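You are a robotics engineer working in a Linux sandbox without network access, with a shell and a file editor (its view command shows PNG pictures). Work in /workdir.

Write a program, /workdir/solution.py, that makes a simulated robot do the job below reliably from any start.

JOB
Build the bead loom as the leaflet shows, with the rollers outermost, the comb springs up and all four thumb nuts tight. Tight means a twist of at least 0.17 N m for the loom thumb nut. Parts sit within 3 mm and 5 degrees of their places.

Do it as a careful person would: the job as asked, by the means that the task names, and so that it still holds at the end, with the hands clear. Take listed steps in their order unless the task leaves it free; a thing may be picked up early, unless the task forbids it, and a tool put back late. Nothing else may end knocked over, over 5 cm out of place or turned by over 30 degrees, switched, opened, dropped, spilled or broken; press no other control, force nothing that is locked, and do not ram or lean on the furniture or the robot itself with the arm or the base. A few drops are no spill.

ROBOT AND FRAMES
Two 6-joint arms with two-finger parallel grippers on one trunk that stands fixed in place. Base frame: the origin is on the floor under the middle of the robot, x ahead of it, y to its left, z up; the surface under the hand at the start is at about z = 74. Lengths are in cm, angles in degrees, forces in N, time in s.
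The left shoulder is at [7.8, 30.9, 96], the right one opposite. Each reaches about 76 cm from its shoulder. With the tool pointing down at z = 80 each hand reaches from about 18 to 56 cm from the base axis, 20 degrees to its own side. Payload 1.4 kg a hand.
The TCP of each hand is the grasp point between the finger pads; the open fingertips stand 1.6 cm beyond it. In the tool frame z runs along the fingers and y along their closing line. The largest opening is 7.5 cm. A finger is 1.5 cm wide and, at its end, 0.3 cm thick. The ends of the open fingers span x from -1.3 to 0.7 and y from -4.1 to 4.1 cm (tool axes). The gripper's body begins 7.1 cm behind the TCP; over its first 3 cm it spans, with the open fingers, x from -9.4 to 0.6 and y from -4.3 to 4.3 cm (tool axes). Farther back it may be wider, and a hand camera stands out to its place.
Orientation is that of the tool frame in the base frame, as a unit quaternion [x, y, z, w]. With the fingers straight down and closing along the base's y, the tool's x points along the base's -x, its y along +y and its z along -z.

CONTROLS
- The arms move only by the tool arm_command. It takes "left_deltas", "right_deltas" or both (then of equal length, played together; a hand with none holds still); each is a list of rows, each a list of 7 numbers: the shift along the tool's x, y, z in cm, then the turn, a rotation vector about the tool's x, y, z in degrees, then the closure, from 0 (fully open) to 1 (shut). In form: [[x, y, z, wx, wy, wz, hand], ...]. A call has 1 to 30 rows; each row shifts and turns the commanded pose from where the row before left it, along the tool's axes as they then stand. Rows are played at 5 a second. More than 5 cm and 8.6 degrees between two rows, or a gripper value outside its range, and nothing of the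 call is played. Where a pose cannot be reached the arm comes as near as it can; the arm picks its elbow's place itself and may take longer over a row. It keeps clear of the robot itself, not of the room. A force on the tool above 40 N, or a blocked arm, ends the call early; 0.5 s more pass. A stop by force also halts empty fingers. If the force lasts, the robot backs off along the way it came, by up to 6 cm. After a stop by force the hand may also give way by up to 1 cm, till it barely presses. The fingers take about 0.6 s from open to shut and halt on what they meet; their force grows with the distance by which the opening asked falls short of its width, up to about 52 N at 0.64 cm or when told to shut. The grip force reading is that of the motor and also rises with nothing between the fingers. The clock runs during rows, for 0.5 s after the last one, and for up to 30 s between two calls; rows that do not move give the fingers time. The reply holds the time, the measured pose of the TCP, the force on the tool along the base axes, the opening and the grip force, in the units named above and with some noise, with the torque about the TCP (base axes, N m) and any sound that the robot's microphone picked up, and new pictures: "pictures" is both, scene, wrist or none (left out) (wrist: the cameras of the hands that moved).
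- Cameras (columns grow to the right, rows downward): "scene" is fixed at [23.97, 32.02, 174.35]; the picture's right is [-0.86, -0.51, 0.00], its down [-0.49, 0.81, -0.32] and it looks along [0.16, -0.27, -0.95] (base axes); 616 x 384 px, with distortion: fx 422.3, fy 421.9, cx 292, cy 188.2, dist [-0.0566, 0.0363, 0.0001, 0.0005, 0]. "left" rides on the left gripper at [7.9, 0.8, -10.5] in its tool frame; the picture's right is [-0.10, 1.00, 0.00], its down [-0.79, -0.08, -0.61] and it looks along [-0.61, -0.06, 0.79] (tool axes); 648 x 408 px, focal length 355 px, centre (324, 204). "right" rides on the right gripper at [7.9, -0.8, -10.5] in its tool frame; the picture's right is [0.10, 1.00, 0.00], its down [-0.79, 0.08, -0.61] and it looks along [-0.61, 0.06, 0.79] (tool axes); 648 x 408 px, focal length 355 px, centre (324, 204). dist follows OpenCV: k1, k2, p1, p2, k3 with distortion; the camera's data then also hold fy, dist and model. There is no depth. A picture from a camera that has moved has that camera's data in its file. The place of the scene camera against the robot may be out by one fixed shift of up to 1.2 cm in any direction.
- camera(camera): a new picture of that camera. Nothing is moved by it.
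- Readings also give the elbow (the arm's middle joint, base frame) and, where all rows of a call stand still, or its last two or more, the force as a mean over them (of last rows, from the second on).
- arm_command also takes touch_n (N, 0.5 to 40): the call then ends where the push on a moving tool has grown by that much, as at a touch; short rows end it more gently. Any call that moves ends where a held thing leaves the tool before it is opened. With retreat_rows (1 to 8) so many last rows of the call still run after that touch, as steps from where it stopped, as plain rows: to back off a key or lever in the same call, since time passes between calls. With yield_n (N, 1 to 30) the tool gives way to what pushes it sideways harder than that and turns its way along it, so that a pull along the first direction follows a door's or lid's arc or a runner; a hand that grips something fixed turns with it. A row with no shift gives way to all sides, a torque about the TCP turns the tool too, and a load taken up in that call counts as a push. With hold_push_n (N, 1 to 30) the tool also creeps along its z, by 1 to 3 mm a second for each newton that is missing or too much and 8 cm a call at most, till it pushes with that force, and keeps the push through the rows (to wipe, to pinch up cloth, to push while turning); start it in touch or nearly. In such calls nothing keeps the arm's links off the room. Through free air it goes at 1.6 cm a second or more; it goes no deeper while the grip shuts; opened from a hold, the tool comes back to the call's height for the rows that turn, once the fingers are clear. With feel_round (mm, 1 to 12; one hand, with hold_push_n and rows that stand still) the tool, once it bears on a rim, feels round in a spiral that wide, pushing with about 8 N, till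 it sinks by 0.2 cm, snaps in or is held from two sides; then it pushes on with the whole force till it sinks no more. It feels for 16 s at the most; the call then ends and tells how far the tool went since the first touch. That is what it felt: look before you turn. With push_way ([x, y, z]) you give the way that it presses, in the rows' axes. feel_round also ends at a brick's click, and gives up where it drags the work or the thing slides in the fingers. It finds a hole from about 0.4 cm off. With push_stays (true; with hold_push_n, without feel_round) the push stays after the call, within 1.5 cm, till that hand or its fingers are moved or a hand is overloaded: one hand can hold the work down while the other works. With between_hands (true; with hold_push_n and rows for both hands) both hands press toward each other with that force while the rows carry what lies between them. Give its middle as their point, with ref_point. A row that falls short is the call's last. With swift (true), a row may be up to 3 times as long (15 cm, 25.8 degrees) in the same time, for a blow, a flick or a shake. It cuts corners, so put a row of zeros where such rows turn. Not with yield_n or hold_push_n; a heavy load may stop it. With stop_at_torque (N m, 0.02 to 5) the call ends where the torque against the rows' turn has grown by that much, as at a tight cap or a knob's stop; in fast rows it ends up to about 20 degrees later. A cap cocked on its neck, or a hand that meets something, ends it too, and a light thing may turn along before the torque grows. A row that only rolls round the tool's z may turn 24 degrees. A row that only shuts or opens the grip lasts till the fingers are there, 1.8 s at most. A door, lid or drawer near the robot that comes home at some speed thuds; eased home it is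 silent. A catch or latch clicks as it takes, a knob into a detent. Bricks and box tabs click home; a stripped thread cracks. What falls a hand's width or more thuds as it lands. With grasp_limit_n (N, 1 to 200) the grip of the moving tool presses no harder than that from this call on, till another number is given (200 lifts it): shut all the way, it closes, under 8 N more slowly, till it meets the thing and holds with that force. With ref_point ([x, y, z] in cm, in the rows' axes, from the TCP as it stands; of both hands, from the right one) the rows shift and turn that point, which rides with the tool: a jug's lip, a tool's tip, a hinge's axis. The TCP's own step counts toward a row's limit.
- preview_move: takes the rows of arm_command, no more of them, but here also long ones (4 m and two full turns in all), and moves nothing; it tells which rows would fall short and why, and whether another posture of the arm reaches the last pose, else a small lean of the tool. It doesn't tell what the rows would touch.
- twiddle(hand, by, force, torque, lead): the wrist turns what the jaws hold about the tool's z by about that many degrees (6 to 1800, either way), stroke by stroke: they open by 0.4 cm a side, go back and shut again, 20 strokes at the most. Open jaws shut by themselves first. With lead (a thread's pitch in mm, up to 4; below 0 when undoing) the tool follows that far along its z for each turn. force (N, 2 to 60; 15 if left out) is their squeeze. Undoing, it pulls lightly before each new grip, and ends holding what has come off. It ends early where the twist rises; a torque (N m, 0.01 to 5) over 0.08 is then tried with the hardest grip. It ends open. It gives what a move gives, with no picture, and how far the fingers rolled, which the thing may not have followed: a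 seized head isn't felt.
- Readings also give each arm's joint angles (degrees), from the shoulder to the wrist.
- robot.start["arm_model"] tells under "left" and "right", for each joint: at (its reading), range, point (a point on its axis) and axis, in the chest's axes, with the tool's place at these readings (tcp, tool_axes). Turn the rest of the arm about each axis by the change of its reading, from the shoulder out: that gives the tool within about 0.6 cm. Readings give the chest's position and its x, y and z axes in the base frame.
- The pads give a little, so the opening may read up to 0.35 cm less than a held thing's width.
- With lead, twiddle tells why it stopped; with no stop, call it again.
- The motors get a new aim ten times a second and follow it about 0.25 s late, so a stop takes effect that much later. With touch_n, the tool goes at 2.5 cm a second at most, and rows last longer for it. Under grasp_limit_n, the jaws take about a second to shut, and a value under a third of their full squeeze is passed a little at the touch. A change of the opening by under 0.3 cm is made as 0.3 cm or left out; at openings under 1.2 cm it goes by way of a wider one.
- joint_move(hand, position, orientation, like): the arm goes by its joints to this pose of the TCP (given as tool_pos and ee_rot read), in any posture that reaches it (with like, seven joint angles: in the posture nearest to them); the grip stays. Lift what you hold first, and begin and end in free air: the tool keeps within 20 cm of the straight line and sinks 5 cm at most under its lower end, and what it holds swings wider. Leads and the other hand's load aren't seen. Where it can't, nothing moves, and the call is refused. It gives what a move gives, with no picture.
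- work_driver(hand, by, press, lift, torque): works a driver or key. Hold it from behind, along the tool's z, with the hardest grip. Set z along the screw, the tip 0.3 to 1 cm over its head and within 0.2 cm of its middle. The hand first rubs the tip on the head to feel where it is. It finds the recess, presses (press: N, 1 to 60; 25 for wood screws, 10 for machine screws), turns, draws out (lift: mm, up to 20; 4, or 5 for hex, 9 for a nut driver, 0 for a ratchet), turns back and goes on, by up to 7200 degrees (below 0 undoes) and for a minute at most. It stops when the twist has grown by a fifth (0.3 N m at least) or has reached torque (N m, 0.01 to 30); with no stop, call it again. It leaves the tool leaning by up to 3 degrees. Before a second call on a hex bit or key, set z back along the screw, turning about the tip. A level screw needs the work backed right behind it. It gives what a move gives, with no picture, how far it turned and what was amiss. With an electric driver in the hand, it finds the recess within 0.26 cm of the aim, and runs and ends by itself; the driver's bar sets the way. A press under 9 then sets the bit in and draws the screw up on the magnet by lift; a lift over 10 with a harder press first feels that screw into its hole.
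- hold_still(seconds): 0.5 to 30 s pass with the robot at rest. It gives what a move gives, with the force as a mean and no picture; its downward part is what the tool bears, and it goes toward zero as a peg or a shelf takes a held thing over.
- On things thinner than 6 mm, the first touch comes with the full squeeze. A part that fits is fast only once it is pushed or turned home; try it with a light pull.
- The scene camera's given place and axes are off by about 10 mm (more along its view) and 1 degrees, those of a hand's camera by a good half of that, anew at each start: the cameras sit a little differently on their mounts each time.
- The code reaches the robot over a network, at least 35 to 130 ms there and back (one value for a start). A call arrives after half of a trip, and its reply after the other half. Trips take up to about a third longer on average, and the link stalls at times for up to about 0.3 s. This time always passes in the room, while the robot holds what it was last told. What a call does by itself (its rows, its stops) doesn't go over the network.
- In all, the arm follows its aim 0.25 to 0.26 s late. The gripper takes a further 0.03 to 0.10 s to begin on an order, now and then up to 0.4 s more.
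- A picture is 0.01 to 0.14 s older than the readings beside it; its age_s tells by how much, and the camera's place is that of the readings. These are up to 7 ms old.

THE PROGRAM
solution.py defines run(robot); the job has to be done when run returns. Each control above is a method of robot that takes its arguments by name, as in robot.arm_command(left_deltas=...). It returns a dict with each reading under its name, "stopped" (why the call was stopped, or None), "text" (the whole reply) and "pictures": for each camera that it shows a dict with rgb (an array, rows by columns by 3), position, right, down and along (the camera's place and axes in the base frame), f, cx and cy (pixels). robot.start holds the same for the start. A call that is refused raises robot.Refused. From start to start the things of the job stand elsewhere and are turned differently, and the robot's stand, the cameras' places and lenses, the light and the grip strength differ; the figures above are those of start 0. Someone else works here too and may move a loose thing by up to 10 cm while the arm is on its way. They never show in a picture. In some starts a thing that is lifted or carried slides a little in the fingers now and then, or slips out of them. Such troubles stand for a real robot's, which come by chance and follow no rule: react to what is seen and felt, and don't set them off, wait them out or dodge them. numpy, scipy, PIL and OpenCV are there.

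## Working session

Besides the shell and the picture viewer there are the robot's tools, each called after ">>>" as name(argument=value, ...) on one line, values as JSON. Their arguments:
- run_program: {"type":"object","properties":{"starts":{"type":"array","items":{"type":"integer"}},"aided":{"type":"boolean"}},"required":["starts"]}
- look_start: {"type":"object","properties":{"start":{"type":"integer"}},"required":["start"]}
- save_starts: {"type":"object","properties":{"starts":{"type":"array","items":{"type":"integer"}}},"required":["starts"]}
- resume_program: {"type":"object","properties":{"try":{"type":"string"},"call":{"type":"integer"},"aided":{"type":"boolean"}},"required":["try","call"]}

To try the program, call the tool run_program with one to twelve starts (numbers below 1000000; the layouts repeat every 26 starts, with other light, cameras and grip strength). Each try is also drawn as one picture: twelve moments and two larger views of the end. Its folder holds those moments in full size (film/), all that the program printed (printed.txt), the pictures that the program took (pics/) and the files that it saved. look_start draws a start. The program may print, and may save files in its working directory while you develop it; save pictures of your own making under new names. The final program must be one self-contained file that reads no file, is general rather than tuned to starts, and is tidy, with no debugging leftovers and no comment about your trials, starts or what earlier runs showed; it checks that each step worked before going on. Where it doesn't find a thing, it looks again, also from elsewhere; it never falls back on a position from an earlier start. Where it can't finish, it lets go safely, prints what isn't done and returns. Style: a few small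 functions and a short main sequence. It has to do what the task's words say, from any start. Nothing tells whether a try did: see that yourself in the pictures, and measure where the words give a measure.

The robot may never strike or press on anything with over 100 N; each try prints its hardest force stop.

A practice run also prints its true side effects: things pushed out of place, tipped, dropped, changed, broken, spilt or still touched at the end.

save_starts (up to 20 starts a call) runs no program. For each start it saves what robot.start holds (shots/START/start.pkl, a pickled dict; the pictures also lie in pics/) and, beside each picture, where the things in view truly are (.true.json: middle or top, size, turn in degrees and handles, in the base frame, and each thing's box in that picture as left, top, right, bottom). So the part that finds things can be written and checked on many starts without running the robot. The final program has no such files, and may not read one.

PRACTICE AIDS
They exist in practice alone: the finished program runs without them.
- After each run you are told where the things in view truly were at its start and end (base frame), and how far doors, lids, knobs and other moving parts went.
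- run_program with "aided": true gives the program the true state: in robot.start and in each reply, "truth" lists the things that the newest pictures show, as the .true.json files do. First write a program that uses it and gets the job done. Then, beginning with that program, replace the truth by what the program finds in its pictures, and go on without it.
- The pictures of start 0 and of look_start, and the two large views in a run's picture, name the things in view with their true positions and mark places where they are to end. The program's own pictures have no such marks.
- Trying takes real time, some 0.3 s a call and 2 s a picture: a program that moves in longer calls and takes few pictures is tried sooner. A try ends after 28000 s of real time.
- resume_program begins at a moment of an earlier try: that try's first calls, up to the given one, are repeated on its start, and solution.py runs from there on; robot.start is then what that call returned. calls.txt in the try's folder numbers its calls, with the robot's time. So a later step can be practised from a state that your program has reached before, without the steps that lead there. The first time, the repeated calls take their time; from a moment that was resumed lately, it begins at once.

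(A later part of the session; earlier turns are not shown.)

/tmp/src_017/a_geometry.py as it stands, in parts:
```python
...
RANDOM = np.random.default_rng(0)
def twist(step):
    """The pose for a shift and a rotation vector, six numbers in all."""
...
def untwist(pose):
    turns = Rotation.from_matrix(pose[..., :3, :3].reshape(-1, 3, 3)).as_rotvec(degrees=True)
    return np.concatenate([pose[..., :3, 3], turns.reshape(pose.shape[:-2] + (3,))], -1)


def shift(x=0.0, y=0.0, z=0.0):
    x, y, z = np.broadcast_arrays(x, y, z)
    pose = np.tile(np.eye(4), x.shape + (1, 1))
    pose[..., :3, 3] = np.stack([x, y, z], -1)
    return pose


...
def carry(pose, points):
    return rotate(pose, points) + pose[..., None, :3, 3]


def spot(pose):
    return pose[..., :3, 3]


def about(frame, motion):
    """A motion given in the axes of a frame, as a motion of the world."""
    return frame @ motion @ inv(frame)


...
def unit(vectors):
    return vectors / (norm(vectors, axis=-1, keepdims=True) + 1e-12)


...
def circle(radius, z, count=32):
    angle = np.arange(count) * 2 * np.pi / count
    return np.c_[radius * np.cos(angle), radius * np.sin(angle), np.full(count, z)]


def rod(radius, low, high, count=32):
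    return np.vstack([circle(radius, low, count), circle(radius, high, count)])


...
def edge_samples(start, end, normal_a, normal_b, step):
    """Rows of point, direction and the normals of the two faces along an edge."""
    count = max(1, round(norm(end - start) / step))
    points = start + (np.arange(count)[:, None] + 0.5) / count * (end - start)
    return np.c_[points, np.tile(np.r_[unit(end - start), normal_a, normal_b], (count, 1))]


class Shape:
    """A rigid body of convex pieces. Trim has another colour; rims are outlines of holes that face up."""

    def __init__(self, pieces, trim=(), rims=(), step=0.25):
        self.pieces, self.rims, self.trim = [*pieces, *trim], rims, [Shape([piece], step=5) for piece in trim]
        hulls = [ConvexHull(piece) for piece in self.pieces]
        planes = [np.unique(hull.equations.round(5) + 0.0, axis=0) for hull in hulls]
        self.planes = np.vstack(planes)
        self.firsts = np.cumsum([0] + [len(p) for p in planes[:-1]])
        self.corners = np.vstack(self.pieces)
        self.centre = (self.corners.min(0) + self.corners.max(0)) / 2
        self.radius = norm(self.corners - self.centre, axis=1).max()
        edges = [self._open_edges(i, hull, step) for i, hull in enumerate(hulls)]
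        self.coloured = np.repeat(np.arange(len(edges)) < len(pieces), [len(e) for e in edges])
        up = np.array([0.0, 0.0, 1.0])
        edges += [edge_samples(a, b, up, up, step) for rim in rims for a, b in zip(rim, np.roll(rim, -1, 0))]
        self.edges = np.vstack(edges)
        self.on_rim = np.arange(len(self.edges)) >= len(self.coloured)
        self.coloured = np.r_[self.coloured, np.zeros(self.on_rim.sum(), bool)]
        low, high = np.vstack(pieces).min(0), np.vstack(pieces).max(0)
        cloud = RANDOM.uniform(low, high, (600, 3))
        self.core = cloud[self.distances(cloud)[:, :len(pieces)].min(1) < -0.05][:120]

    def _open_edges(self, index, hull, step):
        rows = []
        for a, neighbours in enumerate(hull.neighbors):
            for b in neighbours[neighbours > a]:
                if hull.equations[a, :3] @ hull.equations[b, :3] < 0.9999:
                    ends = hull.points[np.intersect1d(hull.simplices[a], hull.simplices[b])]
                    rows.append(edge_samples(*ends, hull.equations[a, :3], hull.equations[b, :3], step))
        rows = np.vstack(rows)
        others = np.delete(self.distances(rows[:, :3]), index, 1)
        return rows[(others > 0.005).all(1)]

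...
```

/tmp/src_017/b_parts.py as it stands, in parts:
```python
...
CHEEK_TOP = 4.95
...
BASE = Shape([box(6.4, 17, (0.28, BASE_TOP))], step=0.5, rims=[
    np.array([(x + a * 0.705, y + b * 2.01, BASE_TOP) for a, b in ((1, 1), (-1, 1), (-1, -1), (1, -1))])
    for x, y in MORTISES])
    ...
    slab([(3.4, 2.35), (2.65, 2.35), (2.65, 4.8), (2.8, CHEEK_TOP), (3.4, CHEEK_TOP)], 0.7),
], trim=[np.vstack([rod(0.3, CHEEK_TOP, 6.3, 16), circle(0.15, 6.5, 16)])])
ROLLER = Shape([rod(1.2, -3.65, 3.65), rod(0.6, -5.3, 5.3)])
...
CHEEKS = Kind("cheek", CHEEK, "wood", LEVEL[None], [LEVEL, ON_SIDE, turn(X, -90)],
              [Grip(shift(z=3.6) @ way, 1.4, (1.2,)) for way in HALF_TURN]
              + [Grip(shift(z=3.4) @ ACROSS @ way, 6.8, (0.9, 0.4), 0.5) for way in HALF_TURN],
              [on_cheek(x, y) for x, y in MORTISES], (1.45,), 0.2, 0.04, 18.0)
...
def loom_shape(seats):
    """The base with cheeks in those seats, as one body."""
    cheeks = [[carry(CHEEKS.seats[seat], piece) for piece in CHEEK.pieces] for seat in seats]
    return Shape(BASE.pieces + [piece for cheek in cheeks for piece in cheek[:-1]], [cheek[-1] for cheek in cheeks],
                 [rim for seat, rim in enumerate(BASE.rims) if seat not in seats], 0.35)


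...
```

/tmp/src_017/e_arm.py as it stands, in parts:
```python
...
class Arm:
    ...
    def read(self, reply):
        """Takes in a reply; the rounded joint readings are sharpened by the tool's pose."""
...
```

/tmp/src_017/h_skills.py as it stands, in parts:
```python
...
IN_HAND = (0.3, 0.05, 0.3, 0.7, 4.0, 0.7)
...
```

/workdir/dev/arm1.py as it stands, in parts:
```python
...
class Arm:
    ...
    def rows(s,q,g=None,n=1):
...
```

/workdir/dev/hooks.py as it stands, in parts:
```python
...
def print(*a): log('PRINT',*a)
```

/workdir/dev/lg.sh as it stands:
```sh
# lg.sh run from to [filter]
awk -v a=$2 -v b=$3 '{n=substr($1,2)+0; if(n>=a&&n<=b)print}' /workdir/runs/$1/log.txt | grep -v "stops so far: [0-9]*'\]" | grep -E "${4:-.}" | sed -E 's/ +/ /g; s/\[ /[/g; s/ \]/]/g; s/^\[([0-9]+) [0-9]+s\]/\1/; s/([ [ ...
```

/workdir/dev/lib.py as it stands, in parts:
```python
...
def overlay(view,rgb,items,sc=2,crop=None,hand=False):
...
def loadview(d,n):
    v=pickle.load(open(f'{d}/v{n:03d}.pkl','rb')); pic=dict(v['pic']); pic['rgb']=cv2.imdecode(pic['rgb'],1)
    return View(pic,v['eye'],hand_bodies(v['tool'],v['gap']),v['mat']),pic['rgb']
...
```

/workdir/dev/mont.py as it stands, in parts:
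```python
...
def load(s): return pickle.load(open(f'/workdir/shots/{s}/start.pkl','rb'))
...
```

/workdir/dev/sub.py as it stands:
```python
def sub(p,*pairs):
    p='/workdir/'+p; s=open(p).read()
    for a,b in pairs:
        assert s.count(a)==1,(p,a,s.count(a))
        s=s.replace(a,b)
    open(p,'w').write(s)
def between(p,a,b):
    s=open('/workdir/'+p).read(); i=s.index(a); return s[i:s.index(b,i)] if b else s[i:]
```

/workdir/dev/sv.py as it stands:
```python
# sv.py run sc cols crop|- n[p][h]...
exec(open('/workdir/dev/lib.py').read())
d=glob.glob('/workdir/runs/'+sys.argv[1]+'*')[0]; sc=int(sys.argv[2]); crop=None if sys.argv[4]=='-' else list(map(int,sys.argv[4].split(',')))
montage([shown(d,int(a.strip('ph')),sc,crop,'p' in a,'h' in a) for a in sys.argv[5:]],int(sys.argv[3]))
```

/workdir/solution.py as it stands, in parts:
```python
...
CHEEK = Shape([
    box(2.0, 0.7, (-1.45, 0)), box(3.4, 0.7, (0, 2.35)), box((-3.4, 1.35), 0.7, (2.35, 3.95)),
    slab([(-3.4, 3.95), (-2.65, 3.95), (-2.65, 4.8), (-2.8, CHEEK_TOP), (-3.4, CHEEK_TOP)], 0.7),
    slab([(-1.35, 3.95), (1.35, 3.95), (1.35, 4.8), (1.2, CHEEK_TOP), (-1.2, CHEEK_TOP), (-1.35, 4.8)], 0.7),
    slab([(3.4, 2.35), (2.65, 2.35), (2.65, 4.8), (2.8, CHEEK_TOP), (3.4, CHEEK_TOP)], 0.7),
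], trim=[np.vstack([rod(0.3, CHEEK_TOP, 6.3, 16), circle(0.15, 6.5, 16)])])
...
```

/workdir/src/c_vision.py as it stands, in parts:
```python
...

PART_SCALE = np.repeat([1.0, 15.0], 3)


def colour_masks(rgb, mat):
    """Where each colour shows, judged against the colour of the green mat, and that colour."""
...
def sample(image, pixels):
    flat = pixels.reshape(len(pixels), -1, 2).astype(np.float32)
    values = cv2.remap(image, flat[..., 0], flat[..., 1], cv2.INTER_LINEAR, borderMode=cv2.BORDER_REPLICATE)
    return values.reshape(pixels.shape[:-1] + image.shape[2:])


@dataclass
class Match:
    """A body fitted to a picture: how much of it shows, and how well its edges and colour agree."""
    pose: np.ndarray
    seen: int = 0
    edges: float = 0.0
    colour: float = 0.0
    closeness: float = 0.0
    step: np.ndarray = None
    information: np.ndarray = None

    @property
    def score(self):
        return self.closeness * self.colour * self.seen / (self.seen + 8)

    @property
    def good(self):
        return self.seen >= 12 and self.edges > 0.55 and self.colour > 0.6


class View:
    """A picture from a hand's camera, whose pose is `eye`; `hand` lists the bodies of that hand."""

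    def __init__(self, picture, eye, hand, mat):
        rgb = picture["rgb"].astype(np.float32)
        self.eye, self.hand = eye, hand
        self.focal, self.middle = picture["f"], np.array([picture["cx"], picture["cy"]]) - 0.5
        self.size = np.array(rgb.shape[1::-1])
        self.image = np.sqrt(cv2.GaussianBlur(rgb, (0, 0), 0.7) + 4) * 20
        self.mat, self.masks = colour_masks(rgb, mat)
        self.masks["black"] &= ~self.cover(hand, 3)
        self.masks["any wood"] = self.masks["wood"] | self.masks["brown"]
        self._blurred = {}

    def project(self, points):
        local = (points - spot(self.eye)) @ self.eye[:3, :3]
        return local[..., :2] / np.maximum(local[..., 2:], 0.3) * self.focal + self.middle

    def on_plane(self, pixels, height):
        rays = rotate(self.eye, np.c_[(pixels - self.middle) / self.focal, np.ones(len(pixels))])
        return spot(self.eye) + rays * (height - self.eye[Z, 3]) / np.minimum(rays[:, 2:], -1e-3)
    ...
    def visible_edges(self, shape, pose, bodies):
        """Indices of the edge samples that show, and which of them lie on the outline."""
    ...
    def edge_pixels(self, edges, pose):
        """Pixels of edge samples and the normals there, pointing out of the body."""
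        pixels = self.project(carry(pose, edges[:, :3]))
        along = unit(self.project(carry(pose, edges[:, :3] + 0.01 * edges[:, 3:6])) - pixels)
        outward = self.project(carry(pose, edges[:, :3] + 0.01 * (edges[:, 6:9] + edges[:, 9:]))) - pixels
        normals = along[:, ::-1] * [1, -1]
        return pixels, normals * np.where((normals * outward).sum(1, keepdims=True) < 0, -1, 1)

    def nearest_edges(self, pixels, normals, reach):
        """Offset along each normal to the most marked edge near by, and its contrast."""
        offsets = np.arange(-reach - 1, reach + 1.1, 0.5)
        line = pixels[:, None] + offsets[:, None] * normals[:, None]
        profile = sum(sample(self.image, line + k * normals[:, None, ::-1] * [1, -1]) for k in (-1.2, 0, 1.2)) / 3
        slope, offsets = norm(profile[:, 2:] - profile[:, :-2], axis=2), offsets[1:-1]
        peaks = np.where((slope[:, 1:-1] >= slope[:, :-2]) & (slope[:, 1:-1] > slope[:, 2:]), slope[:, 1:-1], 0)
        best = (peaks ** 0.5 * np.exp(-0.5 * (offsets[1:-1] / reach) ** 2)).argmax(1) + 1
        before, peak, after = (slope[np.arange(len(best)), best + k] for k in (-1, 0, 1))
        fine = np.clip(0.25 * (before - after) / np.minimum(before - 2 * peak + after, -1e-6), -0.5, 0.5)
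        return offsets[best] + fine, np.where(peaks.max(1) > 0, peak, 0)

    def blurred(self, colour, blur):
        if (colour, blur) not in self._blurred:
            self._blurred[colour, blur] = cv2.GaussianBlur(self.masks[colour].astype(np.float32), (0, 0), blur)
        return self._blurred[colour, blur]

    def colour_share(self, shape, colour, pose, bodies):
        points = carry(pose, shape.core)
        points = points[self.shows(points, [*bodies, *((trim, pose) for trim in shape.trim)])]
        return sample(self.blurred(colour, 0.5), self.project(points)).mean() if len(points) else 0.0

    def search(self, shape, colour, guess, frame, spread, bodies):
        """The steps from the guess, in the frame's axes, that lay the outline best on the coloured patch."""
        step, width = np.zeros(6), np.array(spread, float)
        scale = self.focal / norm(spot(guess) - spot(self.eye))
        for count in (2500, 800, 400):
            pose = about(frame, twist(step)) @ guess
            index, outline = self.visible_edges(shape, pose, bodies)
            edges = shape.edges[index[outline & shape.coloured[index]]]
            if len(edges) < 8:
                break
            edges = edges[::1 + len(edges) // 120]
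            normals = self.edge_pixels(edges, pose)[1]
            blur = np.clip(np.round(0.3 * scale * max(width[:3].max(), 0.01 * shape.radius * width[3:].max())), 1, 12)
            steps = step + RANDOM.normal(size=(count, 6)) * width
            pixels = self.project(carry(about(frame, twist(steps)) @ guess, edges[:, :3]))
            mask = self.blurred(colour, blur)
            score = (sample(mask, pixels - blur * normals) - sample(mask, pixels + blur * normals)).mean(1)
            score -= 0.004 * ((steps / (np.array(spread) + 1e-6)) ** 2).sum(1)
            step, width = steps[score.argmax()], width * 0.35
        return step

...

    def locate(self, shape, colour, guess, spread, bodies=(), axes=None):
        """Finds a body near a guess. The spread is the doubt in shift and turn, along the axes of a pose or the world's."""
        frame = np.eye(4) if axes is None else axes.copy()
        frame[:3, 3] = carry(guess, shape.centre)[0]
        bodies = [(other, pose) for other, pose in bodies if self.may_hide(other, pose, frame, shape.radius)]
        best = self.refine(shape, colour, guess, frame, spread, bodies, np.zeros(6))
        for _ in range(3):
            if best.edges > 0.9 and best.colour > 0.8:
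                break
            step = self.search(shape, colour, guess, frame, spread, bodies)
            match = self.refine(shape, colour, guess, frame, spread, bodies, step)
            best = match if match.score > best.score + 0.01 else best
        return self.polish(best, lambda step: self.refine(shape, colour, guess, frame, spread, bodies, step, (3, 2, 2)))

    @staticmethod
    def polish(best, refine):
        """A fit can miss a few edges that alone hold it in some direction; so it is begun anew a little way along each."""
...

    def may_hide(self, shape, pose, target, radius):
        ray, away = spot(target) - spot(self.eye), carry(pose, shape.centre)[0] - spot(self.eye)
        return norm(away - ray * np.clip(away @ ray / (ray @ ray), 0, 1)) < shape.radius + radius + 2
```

View /workdir/view/a.png

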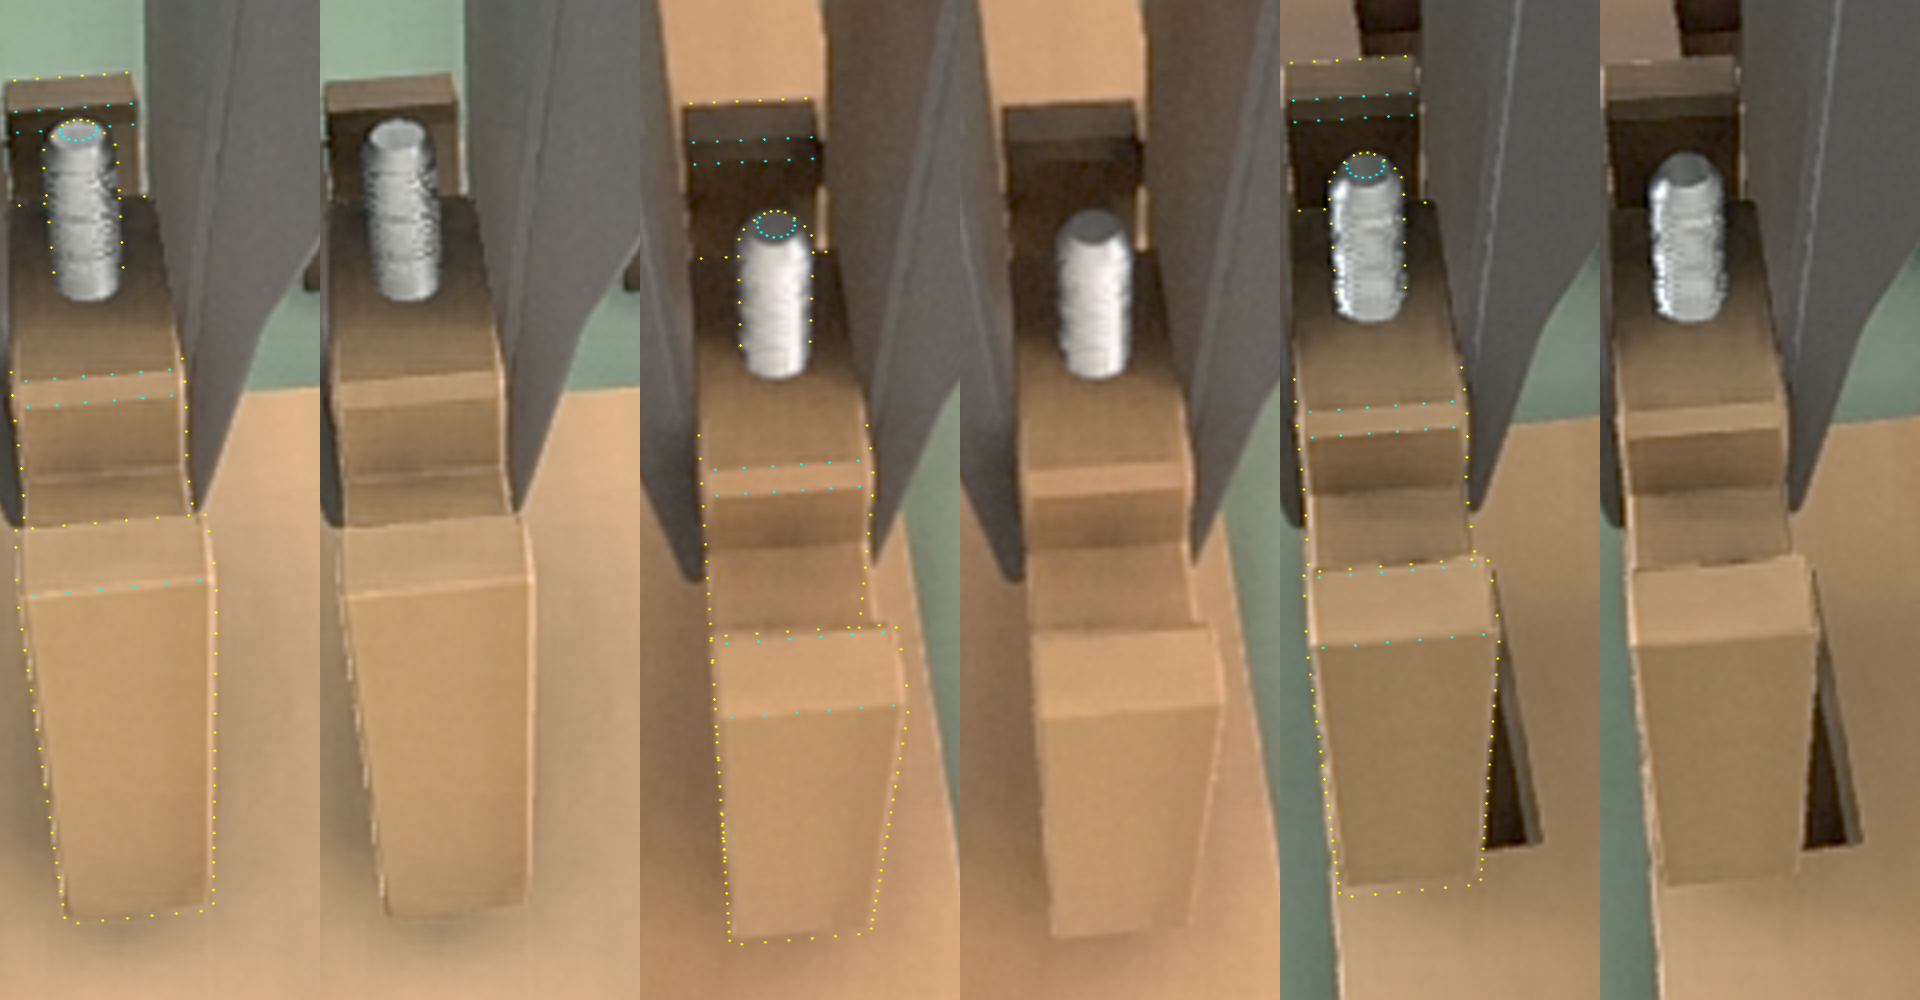

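```bash
cd /workdir; python3 - <<'EOF'
exec(open('dev/sub.py').read())
s=open('src/c_vision.py').read()
a=s.index('    def nearest_edges('); b=s.index('    def blurred(')
s=s[:a]+'''    def contrasts(self, pixels, normals, reach):
        """Offsets along the normals, the picture's contrast at each, and where that has its peaks."""
        offsets = np.arange(-reach - 1, reach + 1.1, 0.5)
        line = pixels[:, None] + offsets[:, None] * normals[:, None]
        profile = sum(sample(self.image, line + k * normals[:, None, ::-1] * [1, -1]) for k in (-1.2, 0, 1.2)) / 3
        slope = norm(profile[:, 2:] - profile[:, :-2], axis=2)
        peaks = np.where((slope[:, 1:-1] >= slope[:, :-2]) & (slope[:, 1:-1] > slope[:, 2:]), slope[:, 1:-1], 0)
        return offsets[1:-1], slope, np.pad(peaks, ((0, 0), (1, 1)))

    def nearest_edges(self, pixels, normals, reach):
        """Offset along each normal to the most marked edge near by, and its contrast."""
        offsets, slope, peaks = self.contrasts(pixels, normals, reach)
        best = np.maximum((peaks ** 0.5 * np.exp(-0.5 * (offsets / reach) ** 2)).argmax(1), 1)
        before, peak, after = (slope[np.arange(len(best)), best + k] for k in (-1, 0, 1))
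        fine = np.clip(0.25 * (before - after) / np.minimum(before - 2 * peak + after, -1e-6), -0.5, 0.5)
        return offsets[best] + fine, np.where(peaks.max(1) > 0, peak, 0)

'''+s[b:]
a=s.index('    def search('); b=s.index('    def may_hide(')
s=s[:a]+'''    def locate(self, shape, colour, guess, spread, bodies=(), axes=None):
        """Finds a body near a guess. The spread is the doubt in shift and turn, along the axes of a pose or the world's."""
        frame = np.eye(4) if axes is None else axes.copy()
        frame[:3, 3] = carry(guess, shape.centre)[0]
        bodies = [(other, pose) for other, pose in bodies if self.may_hide(other, pose, frame, shape.radius)]
        fit = Fit(self, shape, colour, guess, frame, np.array(spread, float), bodies)
        best = fit.refine(np.zeros(6))
        for _ in range(3):
            if best.edges < 0.9 or best.colour < 0.8:
                best = max(best, fit.refine(fit.by_colour()), key=lambda match: match.score)
        for _ in range(3):
            if best.seen >= 12 and best.colour > 0.5 and best.closeness < 0.85:
                best = max(best, fit.refine(fit.by_edges(best.step), (2, 2, 2)), key=lambda match: match.score)
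        return best

'''+s[b:].rstrip()+'''


@dataclass
class Fit:
    """The search for a body in a view. Its poses are steps from the guess, along the axes of the frame."""
    view: View
    shape: Shape
    colour: str
    guess: np.ndarray
    frame: np.ndarray
    spread: np.ndarray
    bodies: list

    def pose(self, steps):
        return about(self.frame, twist(steps)) @ self.guess

    def edges(self, step):
        """For the edge samples that show: pixels, normals, shift along these for each step, and which are sure to stand out."""
        index, outline = self.view.visible_edges(self.shape, self.pose(step), self.bodies)
        pixels, normals = self.view.edge_pixels(self.shape.edges[index], self.pose(step))
        moved = self.view.project(carry(self.pose(step + np.eye(6) * 1e-3), self.shape.edges[index, :3]))
        return pixels, normals, ((moved - pixels) * normals).sum(2).T / 1e-3, outline | self.shape.on_rim[index]

    def by_colour(self):
        """The step that lays the outline best on the coloured patch."""
        view, shape, step, width = self.view, self.shape, np.zeros(6), self.spread
        scale = view.focal / norm(spot(self.guess) - spot(view.eye))
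        for count in (2500, 800, 400):
            index, outline = view.visible_edges(shape, self.pose(step), self.bodies)
            edges = shape.edges[index[outline & shape.coloured[index]]]
            if len(edges) < 8:
                break
            edges = edges[::1 + len(edges) // 120]
            normals = view.edge_pixels(edges, self.pose(step))[1]
            blur = np.clip(np.round(0.3 * scale * max(width[:3].max(), 0.01 * shape.radius * width[3:].max())), 1, 12)
            steps = step + RANDOM.normal(size=(count, 6)) * width
            pixels = view.project(carry(self.pose(steps), edges[:, :3]))
            mask = view.blurred(self.colour, blur)
            score = (sample(mask, pixels - blur * normals) - sample(mask, pixels + blur * normals)).mean(1)
            step, width = steps[(score - 0.004 * ((steps / self.spread) ** 2).sum(1)).argmax()], width * 0.35
        return step

    def by_edges(self, start, reach=12):
        """The step near by that lays most edges on edges of the picture, looking farthest where the fit is held least."""
        pixels, normals, slopes, _ = self.edges(start)
        offsets, _, peaks = self.view.contrasts(pixels, normals, reach)
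        near = np.exp(-(offsets[:, None] - offsets) ** 2 / 1.2)
        votes = np.pad((np.clip((peaks - 3) / 6, 0, 1)[..., None] * near).max(1), ((0, 0), (1, 1)))
        scatter = np.linalg.cholesky(inv(slopes.T @ slopes / (0.5 * len(slopes)) + np.diag(self.spread ** -2.0))).T
        steps = np.zeros((1, 6))
        for width in (2.5, 0.8, 0.3):
            steps = np.vstack([steps, steps[RANDOM.integers(len(steps), size=1500)] + RANDOM.normal(size=(1500, 6)) @ scatter * width])
            columns = np.clip(np.rint((steps @ slopes.T - offsets[0]) * 2).astype(int) + 1, 0, len(offsets) + 1)
            score = votes[np.arange(len(slopes)), columns].sum(1) - 0.2 * (((start + steps) / self.spread) ** 2).sum(1)
            steps = steps[np.argsort(-score)[:12]]
        return start + steps[0]

    def refine(self, step, reaches=(4, 3, 2, 2)):
        """Draws the body's edges to the nearest ones in the picture."""
        prior = np.diag(self.spread ** -2.0)
        for reach in reaches:
            pixels, normals, slopes, sure = self.edges(step)
            if sure.sum() < 8:
                return Match(self.guess)
            offsets, contrast = self.view.nearest_edges(pixels, normals, reach)
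            trust = np.clip((contrast - 4) / 12, 0, 1) * np.where(sure, 1, 0.5)
            change = np.zeros(6)
            for _ in range(6):
                misses = offsets - slopes @ change
                weights = trust / (1 + (misses / (reach / 4)) ** 2)
                information = slopes.T @ (weights[:, None] * slopes)
                change = np.linalg.solve(information + prior, slopes.T @ (weights * offsets) - prior @ step)
            step = step + change
        agree = ((abs(misses) < 1) & (contrast > 6))[sure].mean()
        closeness = (np.exp(-(misses / 0.9) ** 2) * np.clip((contrast - 3) / 4, 0, 1)).mean() - 0.2 * step @ prior @ step / len(sure)
        share = self.view.colour_share(self.shape, self.colour, self.pose(step), self.bodies)
        return Match(self.pose(step), sure.sum(), agree, share, closeness, step, information)
'''+'\n\n'
s=s.replace('''PART_SCALE = np.repeat([1.0, 15.0], 3)


''','')
open('src/c_vision.py','w').write(s)
EOF
python3 dev/inhand.py 017 v | grep -v -E "ROLLER|CAP'|COMB"
```

```text
7_start0 (33, 'CHEEK') e 0.88 sd [0.01 0.04 0.02 0.37 0.06 0.08] max [0.01 0.07 0.04]
7_start0 (46, 'CHEEK') e 0.83 sd [0.01 0.04 0.03 0.21 0.09 0.24] max [0.03 0.11 0.08]
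7_start0 (83, 'CHEEK') e 0.84 sd [0.01 0.08 0.05 0.36 0.07 0.2 ] max [0.02 0.11 0.08]
7_start0 (108, 'CHEEK') e 0.89 sd [0.01 0.   0.01 0.03 0.09 0.09] max [0.02 0.   0.01]
7_start0 (121, 'CHEEK') e 0.72 sd [0.04 0.06 0.02 0.54 0.36 0.19] max [0.08 0.13 0.04]
7_start0 (128, 'CHEEK') e 0.89 sd [0.01 0.01 0.01 0.05 0.09 0.06] max [0.02 0.01 0.02]
_start16 (32, 'CHEEK') e 0.73 sd [0.01 0.17 0.11 0.62 0.05 0.2 ] max [0.01 0.32 0.21]
_start16 (45, 'CHEEK') e 0.84 sd [0.01 0.07 0.06 1.79 0.16 0.12] max [0.03 0.25 0.22]
_start16 (54, 'CHEEK') e 0.88 sd [0.01 0.1  0.04 1.74 0.04 0.09] max [0.01 0.38 0.12]
_start16 (94, 'CHEEK') e 0.86 sd [0.02 0.01 0.01 0.06 0.14 0.08] max [0.03 0.01 0.02]
_start16 (103, 'CHEEK') e 0.84 sd [0.03 0.16 0.1  0.68 0.24 0.22] max [0.07 0.33 0.21]
_start19 (32, 'CHEEK') e 0.66 sd [0.02 0.04 0.02 0.13 0.19 0.1 ] max [0.04 0.09 0.05]
7_start4 (31, 'CHEEK') e 0.77 sd [0.02 0.02 0.02 0.13 0.18 0.09] max [0.05 0.03 0.04]
7_start4 (40, 'CHEEK') e 0.77 sd [0.01 0.05 0.11 1.24 0.13 0.13] max [0.01 0.11 0.37]
7_start4 (49, 'CHEEK') e 0.88 sd [0.03 0.   0.01 0.03 0.38 0.13] max [0.04 0.   0.01]
7_start4 (63, 'CHEEK') e 0.82 sd [0.01 0.03 0.04 0.2  0.09 0.17] max [0.01 0.06 0.1 ]
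7_start4 (76, 'CHEEK') e 0.86 sd [0.01 0.   0.   0.03 0.14 0.13] max [0.02 0.   0.  ]
cheek 189 rms [0.02 0.08 0.06 0.8  0.18 0.15] >.1: 0.1
roller 42 rms [0.13 0.02 0.16 0.14 2.35 0.24] >.1: 0.1
comb bar 36 rms [0.02 0.01 0.04 0.3  0.26 0.07] >.1: 0.0
cap 21 rms [0.01 0.04 0.05 0.39 0.25 0.12] >.1: 0.0
time 36.25935959815979
```

```bash
cd /workdir; cat > /tmp/t2.py <<'EOF'
exec(open('/workdir/dev/lib.py').read())
ims=[]
for run,ns in (('017_start16',(32,33,34,35)),('017_start16',(103,104,105)),('017_start0',(83,84,85,86))):
  d='/workdir/runs/'+run; M=pickle.load(open(d+'/matches.pkl','rb')); ref=None
  for n in ns:
    view,rgb=loadview(d,n); m=[m for m in M if m[0]==n and m[1]=='CHEEK'][0]; T=view.hand[0][1]
    if ref is None: ref=inv(T)@m[3]
    sol=[]
    for k in range(8):
        g=T@twist(RANDOM.normal(size=6)*[.15,.03,.15,.3,1.5,.3])@ref; r=view.locate(CHEEK,'wood',g,IN_HAND,axes=T)
        sol.append((r.score,r.edges,untwist(inv(T@ref@shift(z=-1.45))@r.pose@shift(z=-1.45)),r))
    sol.sort(key=lambda s:-s[0])
    print(n,' | '.join('%.2f %s'%(s[0],s[2][[0,2,4]]) for s in (sol[0],sol[3],sol[-1])))
    g=lambda im:(255*(im/255.)**.6).astype(np.uint8)
    if n in(32,33,35,103,104,105): ims+=[overlay(view,g(rgb),[(CHEEK,sol[0][3].pose)],4,(280,100,360,350))]
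cv2.imwrite('/workdir/view/a.png',np.hstack(ims))
EOF
python3 /tmp/t2.py
```

```text
32 0.59 [-0.02  0.    0.38] | 0.57 [-0.01  0.    0.32] | 0.57 [-0.17 -0.1   0.99]
33 0.61 [-0.33 -0.21  1.47] | 0.61 [-0.33 -0.21  1.46] | 0.58 [0.01 0.02 0.2 ]
34 0.63 [-0.38 -0.24  1.64] | 0.62 [-0.37 -0.23  1.62] | 0.60 [-0.02  0.01  0.36]
35 0.64 [-0.03  0.01  0.55] | 0.63 [-0.04  0.    0.54] | 0.62 [-0.02  0.01  0.45]
103 0.65 [-0.01  0.01  0.01] | 0.65 [ 0.02 -0.01 -0.09] | 0.63 [-0.03  0.02  0.12]
104 0.66 [ 0.44 -0.27 -1.87] | 0.66 [ 0.44 -0.26 -1.84] | 0.65 [ 0.11 -0.05 -0.5 ]
105 0.69 [ 0.12 -0.06 -0.48] | 0.68 [ 0.1  -0.05 -0.38] | 0.68 [ 0.09 -0.04 -0.33]
83 0.61 [-0.01  0.    0.23] | 0.60 [-0.08  0.06  0.49] | 0.60 [-0.07  0.04  0.48]
84 0.64 [ 0.05 -0.04 -0.11] | 0.64 [ 0.04 -0.03 -0.07] | 0.63 [ 0.03 -0.02 -0.03]
85 0.64 [ 0.03 -0.02 -0.05] | 0.64 [ 0.04 -0.03 -0.08] | 0.62 [-0.08  0.06  0.5 ]
86 0.62 [ 0.03 -0.03 -0.01] | 0.62 [-0.    0.    0.12] | 0.62 [-0.15  0.1   0.84]
```

View /workdir/view/a.png

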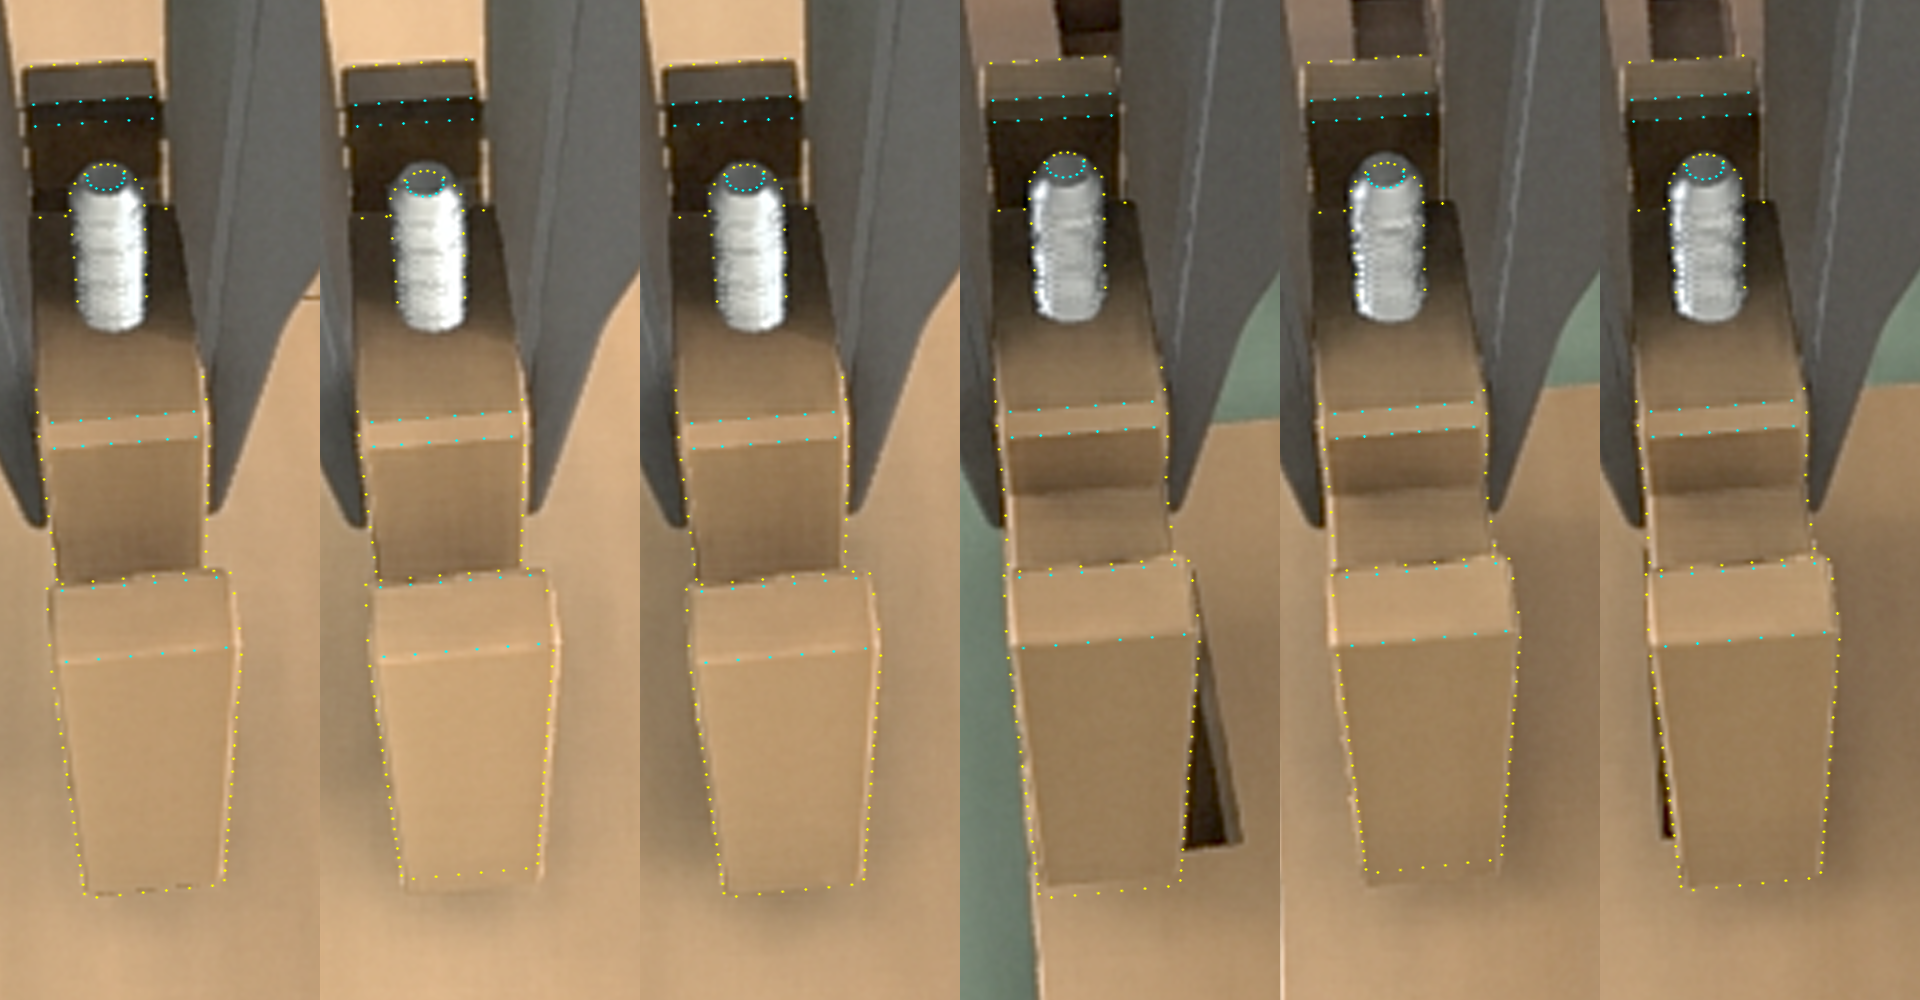

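```bash
cd /workdir; python3 - <<'EOF'
exec(open('dev/sub.py').read())
sub('src/a_geometry.py',
('''    def __init__(self, pieces, trim=(), rims=(), step=0.25):''','''    def __init__(self, pieces, trim=(), rims=(), step=0.25, bevel=0.0):'''),
('''        up = np.array([0.0, 0.0, 1.0])
''','''        for rows in edges[:len(pieces)]:
            rows[:, :3] -= bevel * unit(rows[:, 6:9] + rows[:, 9:])
        up = np.array([0.0, 0.0, 1.0])
'''),
('''                    rows.append(edge_samples(*ends, hull.equations[a, :3], hull.equations[b, :3], step))
''','''                    if len(rows) < 4 or RANDOM.uniform() < 1.5 * norm(ends[1] - ends[0]) / step:
                        rows.append(edge_samples(*ends, hull.equations[a, :3], hull.equations[b, :3], step))
'''),
('rims are outlines of holes that face up.','rims are outlines on faces that look up.'))
sub('src/b_parts.py',
('''], trim=[np.vstack([rod(0.3, CHEEK_TOP, 6.3, 16), circle(0.15, 6.5, 16)])])''','''], trim=[np.vstack([rod(0.3, CHEEK_TOP, 6.33, 16), circle(0.2, 6.47, 16)])], rims=[circle(0.32, CHEEK_TOP, 10)], bevel=0.025)'''),
('''[rim for seat, rim in enumerate(BASE.rims) if seat not in seats], 0.35)''','''[carry(CHEEKS.seats[seat], CHEEK.rims[0]) if seat in seats else rim for seat, rim in enumerate(BASE.rims)], 0.35)'''))
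EOF
python3 dev/inhand.py 017 v | grep -v -E "CAP'|COMB"; python3 dev/dims.py CHEEK 017 | tail -2
```

```text
7_start0 (33, 'CHEEK') e 0.86 sd [0.01 0.06 0.02 0.42 0.06 0.11] max [0.01 0.18 0.03]
7_start0 (46, 'CHEEK') e 0.87 sd [0.01 0.02 0.01 0.09 0.06 0.1 ] max [0.02 0.04 0.03]
7_start0 (83, 'CHEEK') e 0.87 sd [0.01 0.03 0.02 0.13 0.05 0.11] max [0.02 0.05 0.03]
7_start0 (108, 'CHEEK') e 0.86 sd [0.01 0.   0.   0.03 0.05 0.12] max [0.03 0.01 0.01]
7_start0 (121, 'CHEEK') e 0.77 sd [0.05 0.06 0.05 0.37 0.34 0.26] max [0.11 0.13 0.1 ]
7_start0 (128, 'CHEEK') e 0.91 sd [0.01 0.01 0.01 0.07 0.07 0.08] max [0.02 0.01 0.02]
7_start0 (162, 'ROLLER') e 0.85 sd [0.19 0.04 0.25 0.23 3.56 0.44] max [0.3  0.06 0.44]
7_start0 (194, 'ROLLER') e 0.83 sd [0.01 0.   0.01 0.   0.06 0.05] max [0.02 0.01 0.02]
_start16 (32, 'CHEEK') e 0.79 sd [0.01 0.04 0.02 0.12 0.05 0.42] max [0.02 0.07 0.05]
_start16 (45, 'CHEEK') e 0.75 sd [0.03 0.1  0.06 1.9  0.27 0.26] max [0.09 0.34 0.17]
_start16 (54, 'CHEEK') e 0.82 sd [0.01 0.05 0.08 0.48 0.05 0.14] max [0.02 0.09 0.3 ]
_start16 (94, 'CHEEK') e 0.83 sd [0.02 0.05 0.07 0.35 0.14 0.14] max [0.03 0.08 0.23]
_start16 (103, 'CHEEK') e 0.81 sd [0.04 0.27 0.11 3.56 0.31 0.2 ] max [0.11 0.59 0.29]
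_start16 (110, 'ROLLER') e 0.96 sd [0.01 0.   0.01 0.   0.03 0.02] max [0.01 0.   0.02]
_start16 (117, 'ROLLER') e 0.92 sd [0.02 0.   0.02 0.   0.15 0.02] max [0.05 0.   0.04]
_start19 (32, 'CHEEK') e 0.80 sd [0.01 0.09 0.04 1.55 0.12 0.08] max [0.03 0.31 0.13]
7_start4 (31, 'CHEEK') e 0.78 sd [0.04 0.06 0.04 0.2  0.26 0.33] max [0.07 0.12 0.09]
7_start4 (40, 'CHEEK') e 0.76 sd [0.01 0.1  0.04 1.76 0.19 0.07] max [0.02 0.34 0.14]
7_start4 (49, 'CHEEK') e 0.81 sd [0.03 0.   0.   0.05 0.31 0.18] max [0.06 0.01 0.  ]
7_start4 (63, 'CHEEK') e 0.88 sd [0.01 0.   0.01 0.03 0.06 0.09] max [0.01 0.01 0.01]
7_start4 (76, 'CHEEK') e 0.80 sd [0.01 0.   0.   0.04 0.14 0.17] max [0.02 0.   0.  ]
cheek 189 rms [0.02 0.08 0.05 1.18 0.18 0.21] >.1: 0.11
roller 42 rms [0.11 0.02 0.16 0.14 2.32 0.24] >.1: 0.19
comb bar 36 rms [0.03 0.01 0.04 0.31 0.25 0.07] >.1: 0.03
cap 21 rms [0.01 0.04 0.05 0.39 0.25 0.12] >.1: 0.0
time 33.335660219192505
median|r| 0.264
r0.3:-0.01(465)  trim r0.2:+0.00(552)  trim r0.3:+0.00(1252)  trim z6.33:-0.01(296)  trim z6.47:-0.01(420)  x1.33:+0.03(736)  x1.98:+0.01(218)  x2.67:-0.01(907)  x3.38:+0.01(3501)  y0.68:+0.01(7691)  z-1.43:+0.02(485)  z0.02:-0.03(676)  z2.33:+0.02(244)  z3.93:+0.01(475)  z4.93:-0.01(2082)  z4.95:+0.03(465)
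```

```bash
cd /workdir; sed -e 's/\[.15,.03,.15,.3,1.5,.3\]/[.15,.03,.15,.3,.3,.3]/' -e 's/g,IN_HAND,/g,(.25,.05,.25,.5,.4,.5),/' dev/inhand.py > /tmp/ih.py; python3 /tmp/ih.py 017 v | awk '/CHEEK|ROLL/{ if ($0 ~ /0\.[1-9][0-9 ]*\]$|max \[[0-9. ]*0\.[1-9]/) print; next} /rms|time/'
```

```text
7_start0 (121, 'CHEEK') e 0.73 sd [0.04 0.05 0.04 0.3  0.29 0.16] max [0.11 0.09 0.06]
7_start0 (162, 'ROLLER') e 0.64 sd [0.1  0.02 0.04 0.04 0.33 0.21] max [0.22 0.07 0.09]
_start16 (32, 'CHEEK') e 0.77 sd [0.01 0.06 0.19 0.21 0.09 0.35] max [0.02 0.17 0.59]
_start16 (45, 'CHEEK') e 0.75 sd [0.03 0.1  0.12 0.22 0.2  0.24] max [0.08 0.24 0.32]
_start16 (54, 'CHEEK') e 0.84 sd [0.01 0.04 0.09 0.21 0.08 0.09] max [0.02 0.07 0.32]
_start16 (103, 'CHEEK') e 0.86 sd [0.02 0.07 0.06 0.17 0.14 0.14] max [0.04 0.16 0.14]
7_start4 (31, 'CHEEK') e 0.78 sd [0.05 0.08 0.08 0.22 0.36 0.21] max [0.09 0.19 0.2 ]
cheek 189 rms [0.02 0.05 0.07 0.18 0.17 0.17] >.1: 0.06
roller 42 rms [0.05 0.01 0.03 0.02 0.2  0.12] >.1: 0.07
comb bar 36 rms [0.02 0.01 0.05 0.26 0.23 0.07] >.1: 0.0
cap 21 rms [0.01 0.02 0.02 0.19 0.25 0.1 ] >.1: 0.0
time 32.06636095046997
```

```bash
cd /workdir; cat > /tmp/t2.py <<'EOF'
exec(open('/workdir/dev/lib.py').read())
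ims=[]; SP=(.25,.05,.25,.5,.4,.5)
for run,ns in (('017_start16',(32,33,34,35)),('017_start16',(45,46,47)),('017_start4',(32,31,33))):
  d='/workdir/runs/'+run; M=pickle.load(open(d+'/matches.pkl','rb')); ref=None
  for n in ns:
    view,rgb=loadview(d,n); m=[m for m in M if m[0]==n and m[1]=='CHEEK'][0]; T=view.hand[0][1]
    if ref is None: ref=inv(T)@m[3]
    sol=[]
    for k in range(12):
        g=T@twist(RANDOM.normal(size=6)*[.15,.03,.15,.3,.3,.3])@ref; r=view.locate(CHEEK,'wood',g,SP,axes=T)
        sol.append((r.score,r.edges,untwist(inv(T@ref@shift(z=-1.45))@r.pose@shift(z=-1.45)),r))
    sol.sort(key=lambda s:-s[0])
    print(n,' | '.join('%.2f c%.2f %s'%(s[0],s[3].colour,s[2][[0,2,4]]) for s in (sol[0],sol[6],sol[-2],sol[-1])))
EOF
python3 /tmp/t2.py
```

```text
32 0.64 c0.98 [-0.06 -0.03  0.25] | 0.62 c0.98 [-0.04 -0.01  0.18] | 0.59 c0.98 [-0.04  0.01  0.34] | 0.57 c0.98 [-0.06  0.    0.57]
33 0.63 c0.98 [-0.14 -0.07  0.55] | 0.63 c0.98 [-0.11 -0.05  0.42] | 0.59 c0.99 [-0.05 -0.09 -0.3 ] | 0.59 c0.99 [-0.04 -0.09 -0.47]
34 0.64 c0.97 [-0.14 -0.07  0.57] | 0.62 c0.97 [-0.12 -0.06  0.42] | 0.59 c0.97 [-0.07 -0.06  0.02] | 0.58 c0.96 [-0.09 -0.05  0.22]
35 0.66 c0.95 [-0.13 -0.06  0.5 ] | 0.63 c0.96 [-0.08 -0.04  0.23] | 0.62 c0.95 [-0.11 -0.07  0.25] | 0.61 c0.96 [ 0.15  0.13 -0.16]
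45 0.65 c1.00 [ 0.1  -0.04 -0.18] | 0.64 c1.00 [ 0.15 -0.06 -0.39] | 0.64 c1.00 [ 0.13 -0.06 -0.22] | 0.62 c1.00 [ 0.07 -0.04  0.09]
46 0.61 c1.00 [ 0.08 -0.04 -0.1 ] | 0.59 c1.00 [ 0.09 -0.03 -0.3 ] | 0.58 c1.00 [-0.04  0.22 -0.65] | 0.57 c1.00 [-0.12  0.1  -0.3 ]
47 0.59 c1.00 [-0.14  0.1   0.  ] | 0.56 c0.99 [-0.11  0.28  0.07] | 0.55 c0.99 [-0.11  0.27  0.22] | 0.53 c1.00 [ 0.05 -0.03  0.12]
32 0.63 c0.98 [-0.03  0.08 -0.27] | 0.61 c0.98 [-0.09  0.11  0.02] | 0.59 c0.98 [-0.11  0.12  0.31] | 0.59 c0.98 [-0.12  0.13  0.26]
31 0.56 c0.97 [ 0.05  0.   -0.51] | 0.54 c0.98 [ 0.04 -0.01 -0.33] | 0.52 c0.98 [ 0.04 -0.02 -0.16] | 0.52 c0.99 [-0.32  0.32  0.4 ]
33 0.62 c1.00 [-0.03  0.08 -0.29] | 0.59 c0.99 [-0.07  0.12 -0.22] | 0.59 c0.99 [-0.06  0.11 -0.29] | 0.58 c0.99 [-0.14  0.14  0.48]
```

```bash
cd /workdir; W=120 bash dev/lg.sh 017_start16 712 1045 'LOWER|plan |sink|bear|press|TROUBLE|LET_GO' | awk '/LOWER|plan|TROUBLE|LET_GO/{if(last)print last; last=""; print; next} {last=$0}' | cut -c1-100 | head -50; python3 dev/sv.py 017_start16 2 2 100,60,550,380 128 178
```

```text
726 LOWER off [.09 .15 1.96] [-.99 -.53 .16]
730 press h .36 xy [-.16 -.17] [-.39 .49 -.15] F [3.1 1.9 12.9]
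741 LOWER off [.04 .06 1.9] [-.27 1.09 .26]
746 press h .37 xy [-.2 -.12] [.16 1.12 .16] F [1.9 1.8 14.1]
754 LOWER off [.04 .1 1.92] [.76 -.36 .22]
761 press h .41 xy [-.32 -.11] [.14 1.01 .24] F [.8 1.4 12.3]
777 LOWER off [.06 .13 1.84] [.52 -.75 -.01]
783 press h .40 xy [-.18 -.09] [-.37 .34 -.04] F [2.2 1.1 11.4]
795 LOWER off [.08 -.03 1.78] [.44 -.81 .35]
801 press h .86 xy [-.03 -.37] [-.51 -.23 .36] F [. -1. 11.3]
808 LOWER off [.12 .04 1.21] [.21 -1.12 .03]
812 press h .40 xy [-.03 -.11] [-.43 -.4 -.01] F [-1.4 -2. 9.1]
834 LOWER off [-.1 .02 1.75] [.49 -.94 .16]
839 press h .45 xy [-.43 -.02] [-.16 .18 .26] F [-.9 -2.2 9.]
840 TROUBLE in put the comb bar does not go into its place
849 LOWER off [.14 .26 .69] [.46 -.52 -.09]
852 press h -.00 xy [.05 -.06] [-.19 -.06 -.11] F [1.1 1.2 7.6]
852 LET_GO
856 plan comb bar left seat 1 cost .3 w 1.2 pick [29.72 5.31 76.06] [. .13 -.99] put z [-.13 -. -.99
882 LOWER off [.19 -.01 1.93] [.5 -.18 -.08]
886 press h .29 xy [.34 -.13] [.46 -.66 -.14] F [2.1 -1.3 14.]
903 LOWER off [.06 -.01 1.88] [.69 -.88 .01]
908 press h .31 xy [.3 -.03] [.68 -.92 .18] F [1.4 -.8 12.3]
918 LOWER off [.16 -. 1.94] [.25 -.62 .15]
923 press h .31 xy [.26 -.01] [.23 -.71 .24] F [-.6 1.1 10.2]
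946 LOWER off [.1 .14 1.92] [-.49 -.54 .14]
951 press h -.12 xy [.18 .09] [-.38 -.51 .26] F [1.1 1.4 7.9]
952 LET_GO
957 plan comb bar right seat 0 cost .3 w 1.2 pick [49.66 -28.25 75.76] [.14 -.24 -.96] put z [.26 . 
991 LOWER off [.11 .05 1.89] [-.03 -.27 .05]
996 press h .37 xy [.03 -.2] [-.19 .05 -.] F [1.5 1.6 9.6]
1011 LOWER off [.08 .13 1.95] [.33 -.14 .04]
1017 press h .28 xy [-.07 -.12] [-.17 .15 .16] F [.6 .8 9.]
1026 LOWER off [.06 .08 1.88] [-.76 -.27 .1]
1031 press h .16 xy [-.07 -.06] [-.84 -.05 .22] F [2.4 1.5 12.9]
1032 LET_GO
1037 plan cap left seat 1 cost .0 w 2.3 pick [53.26 47.98 76.] [-.01 -.02 -1.] put z [. . -1.]
1041 TROUBLE in take the cap lies otherwise than it seemed
```

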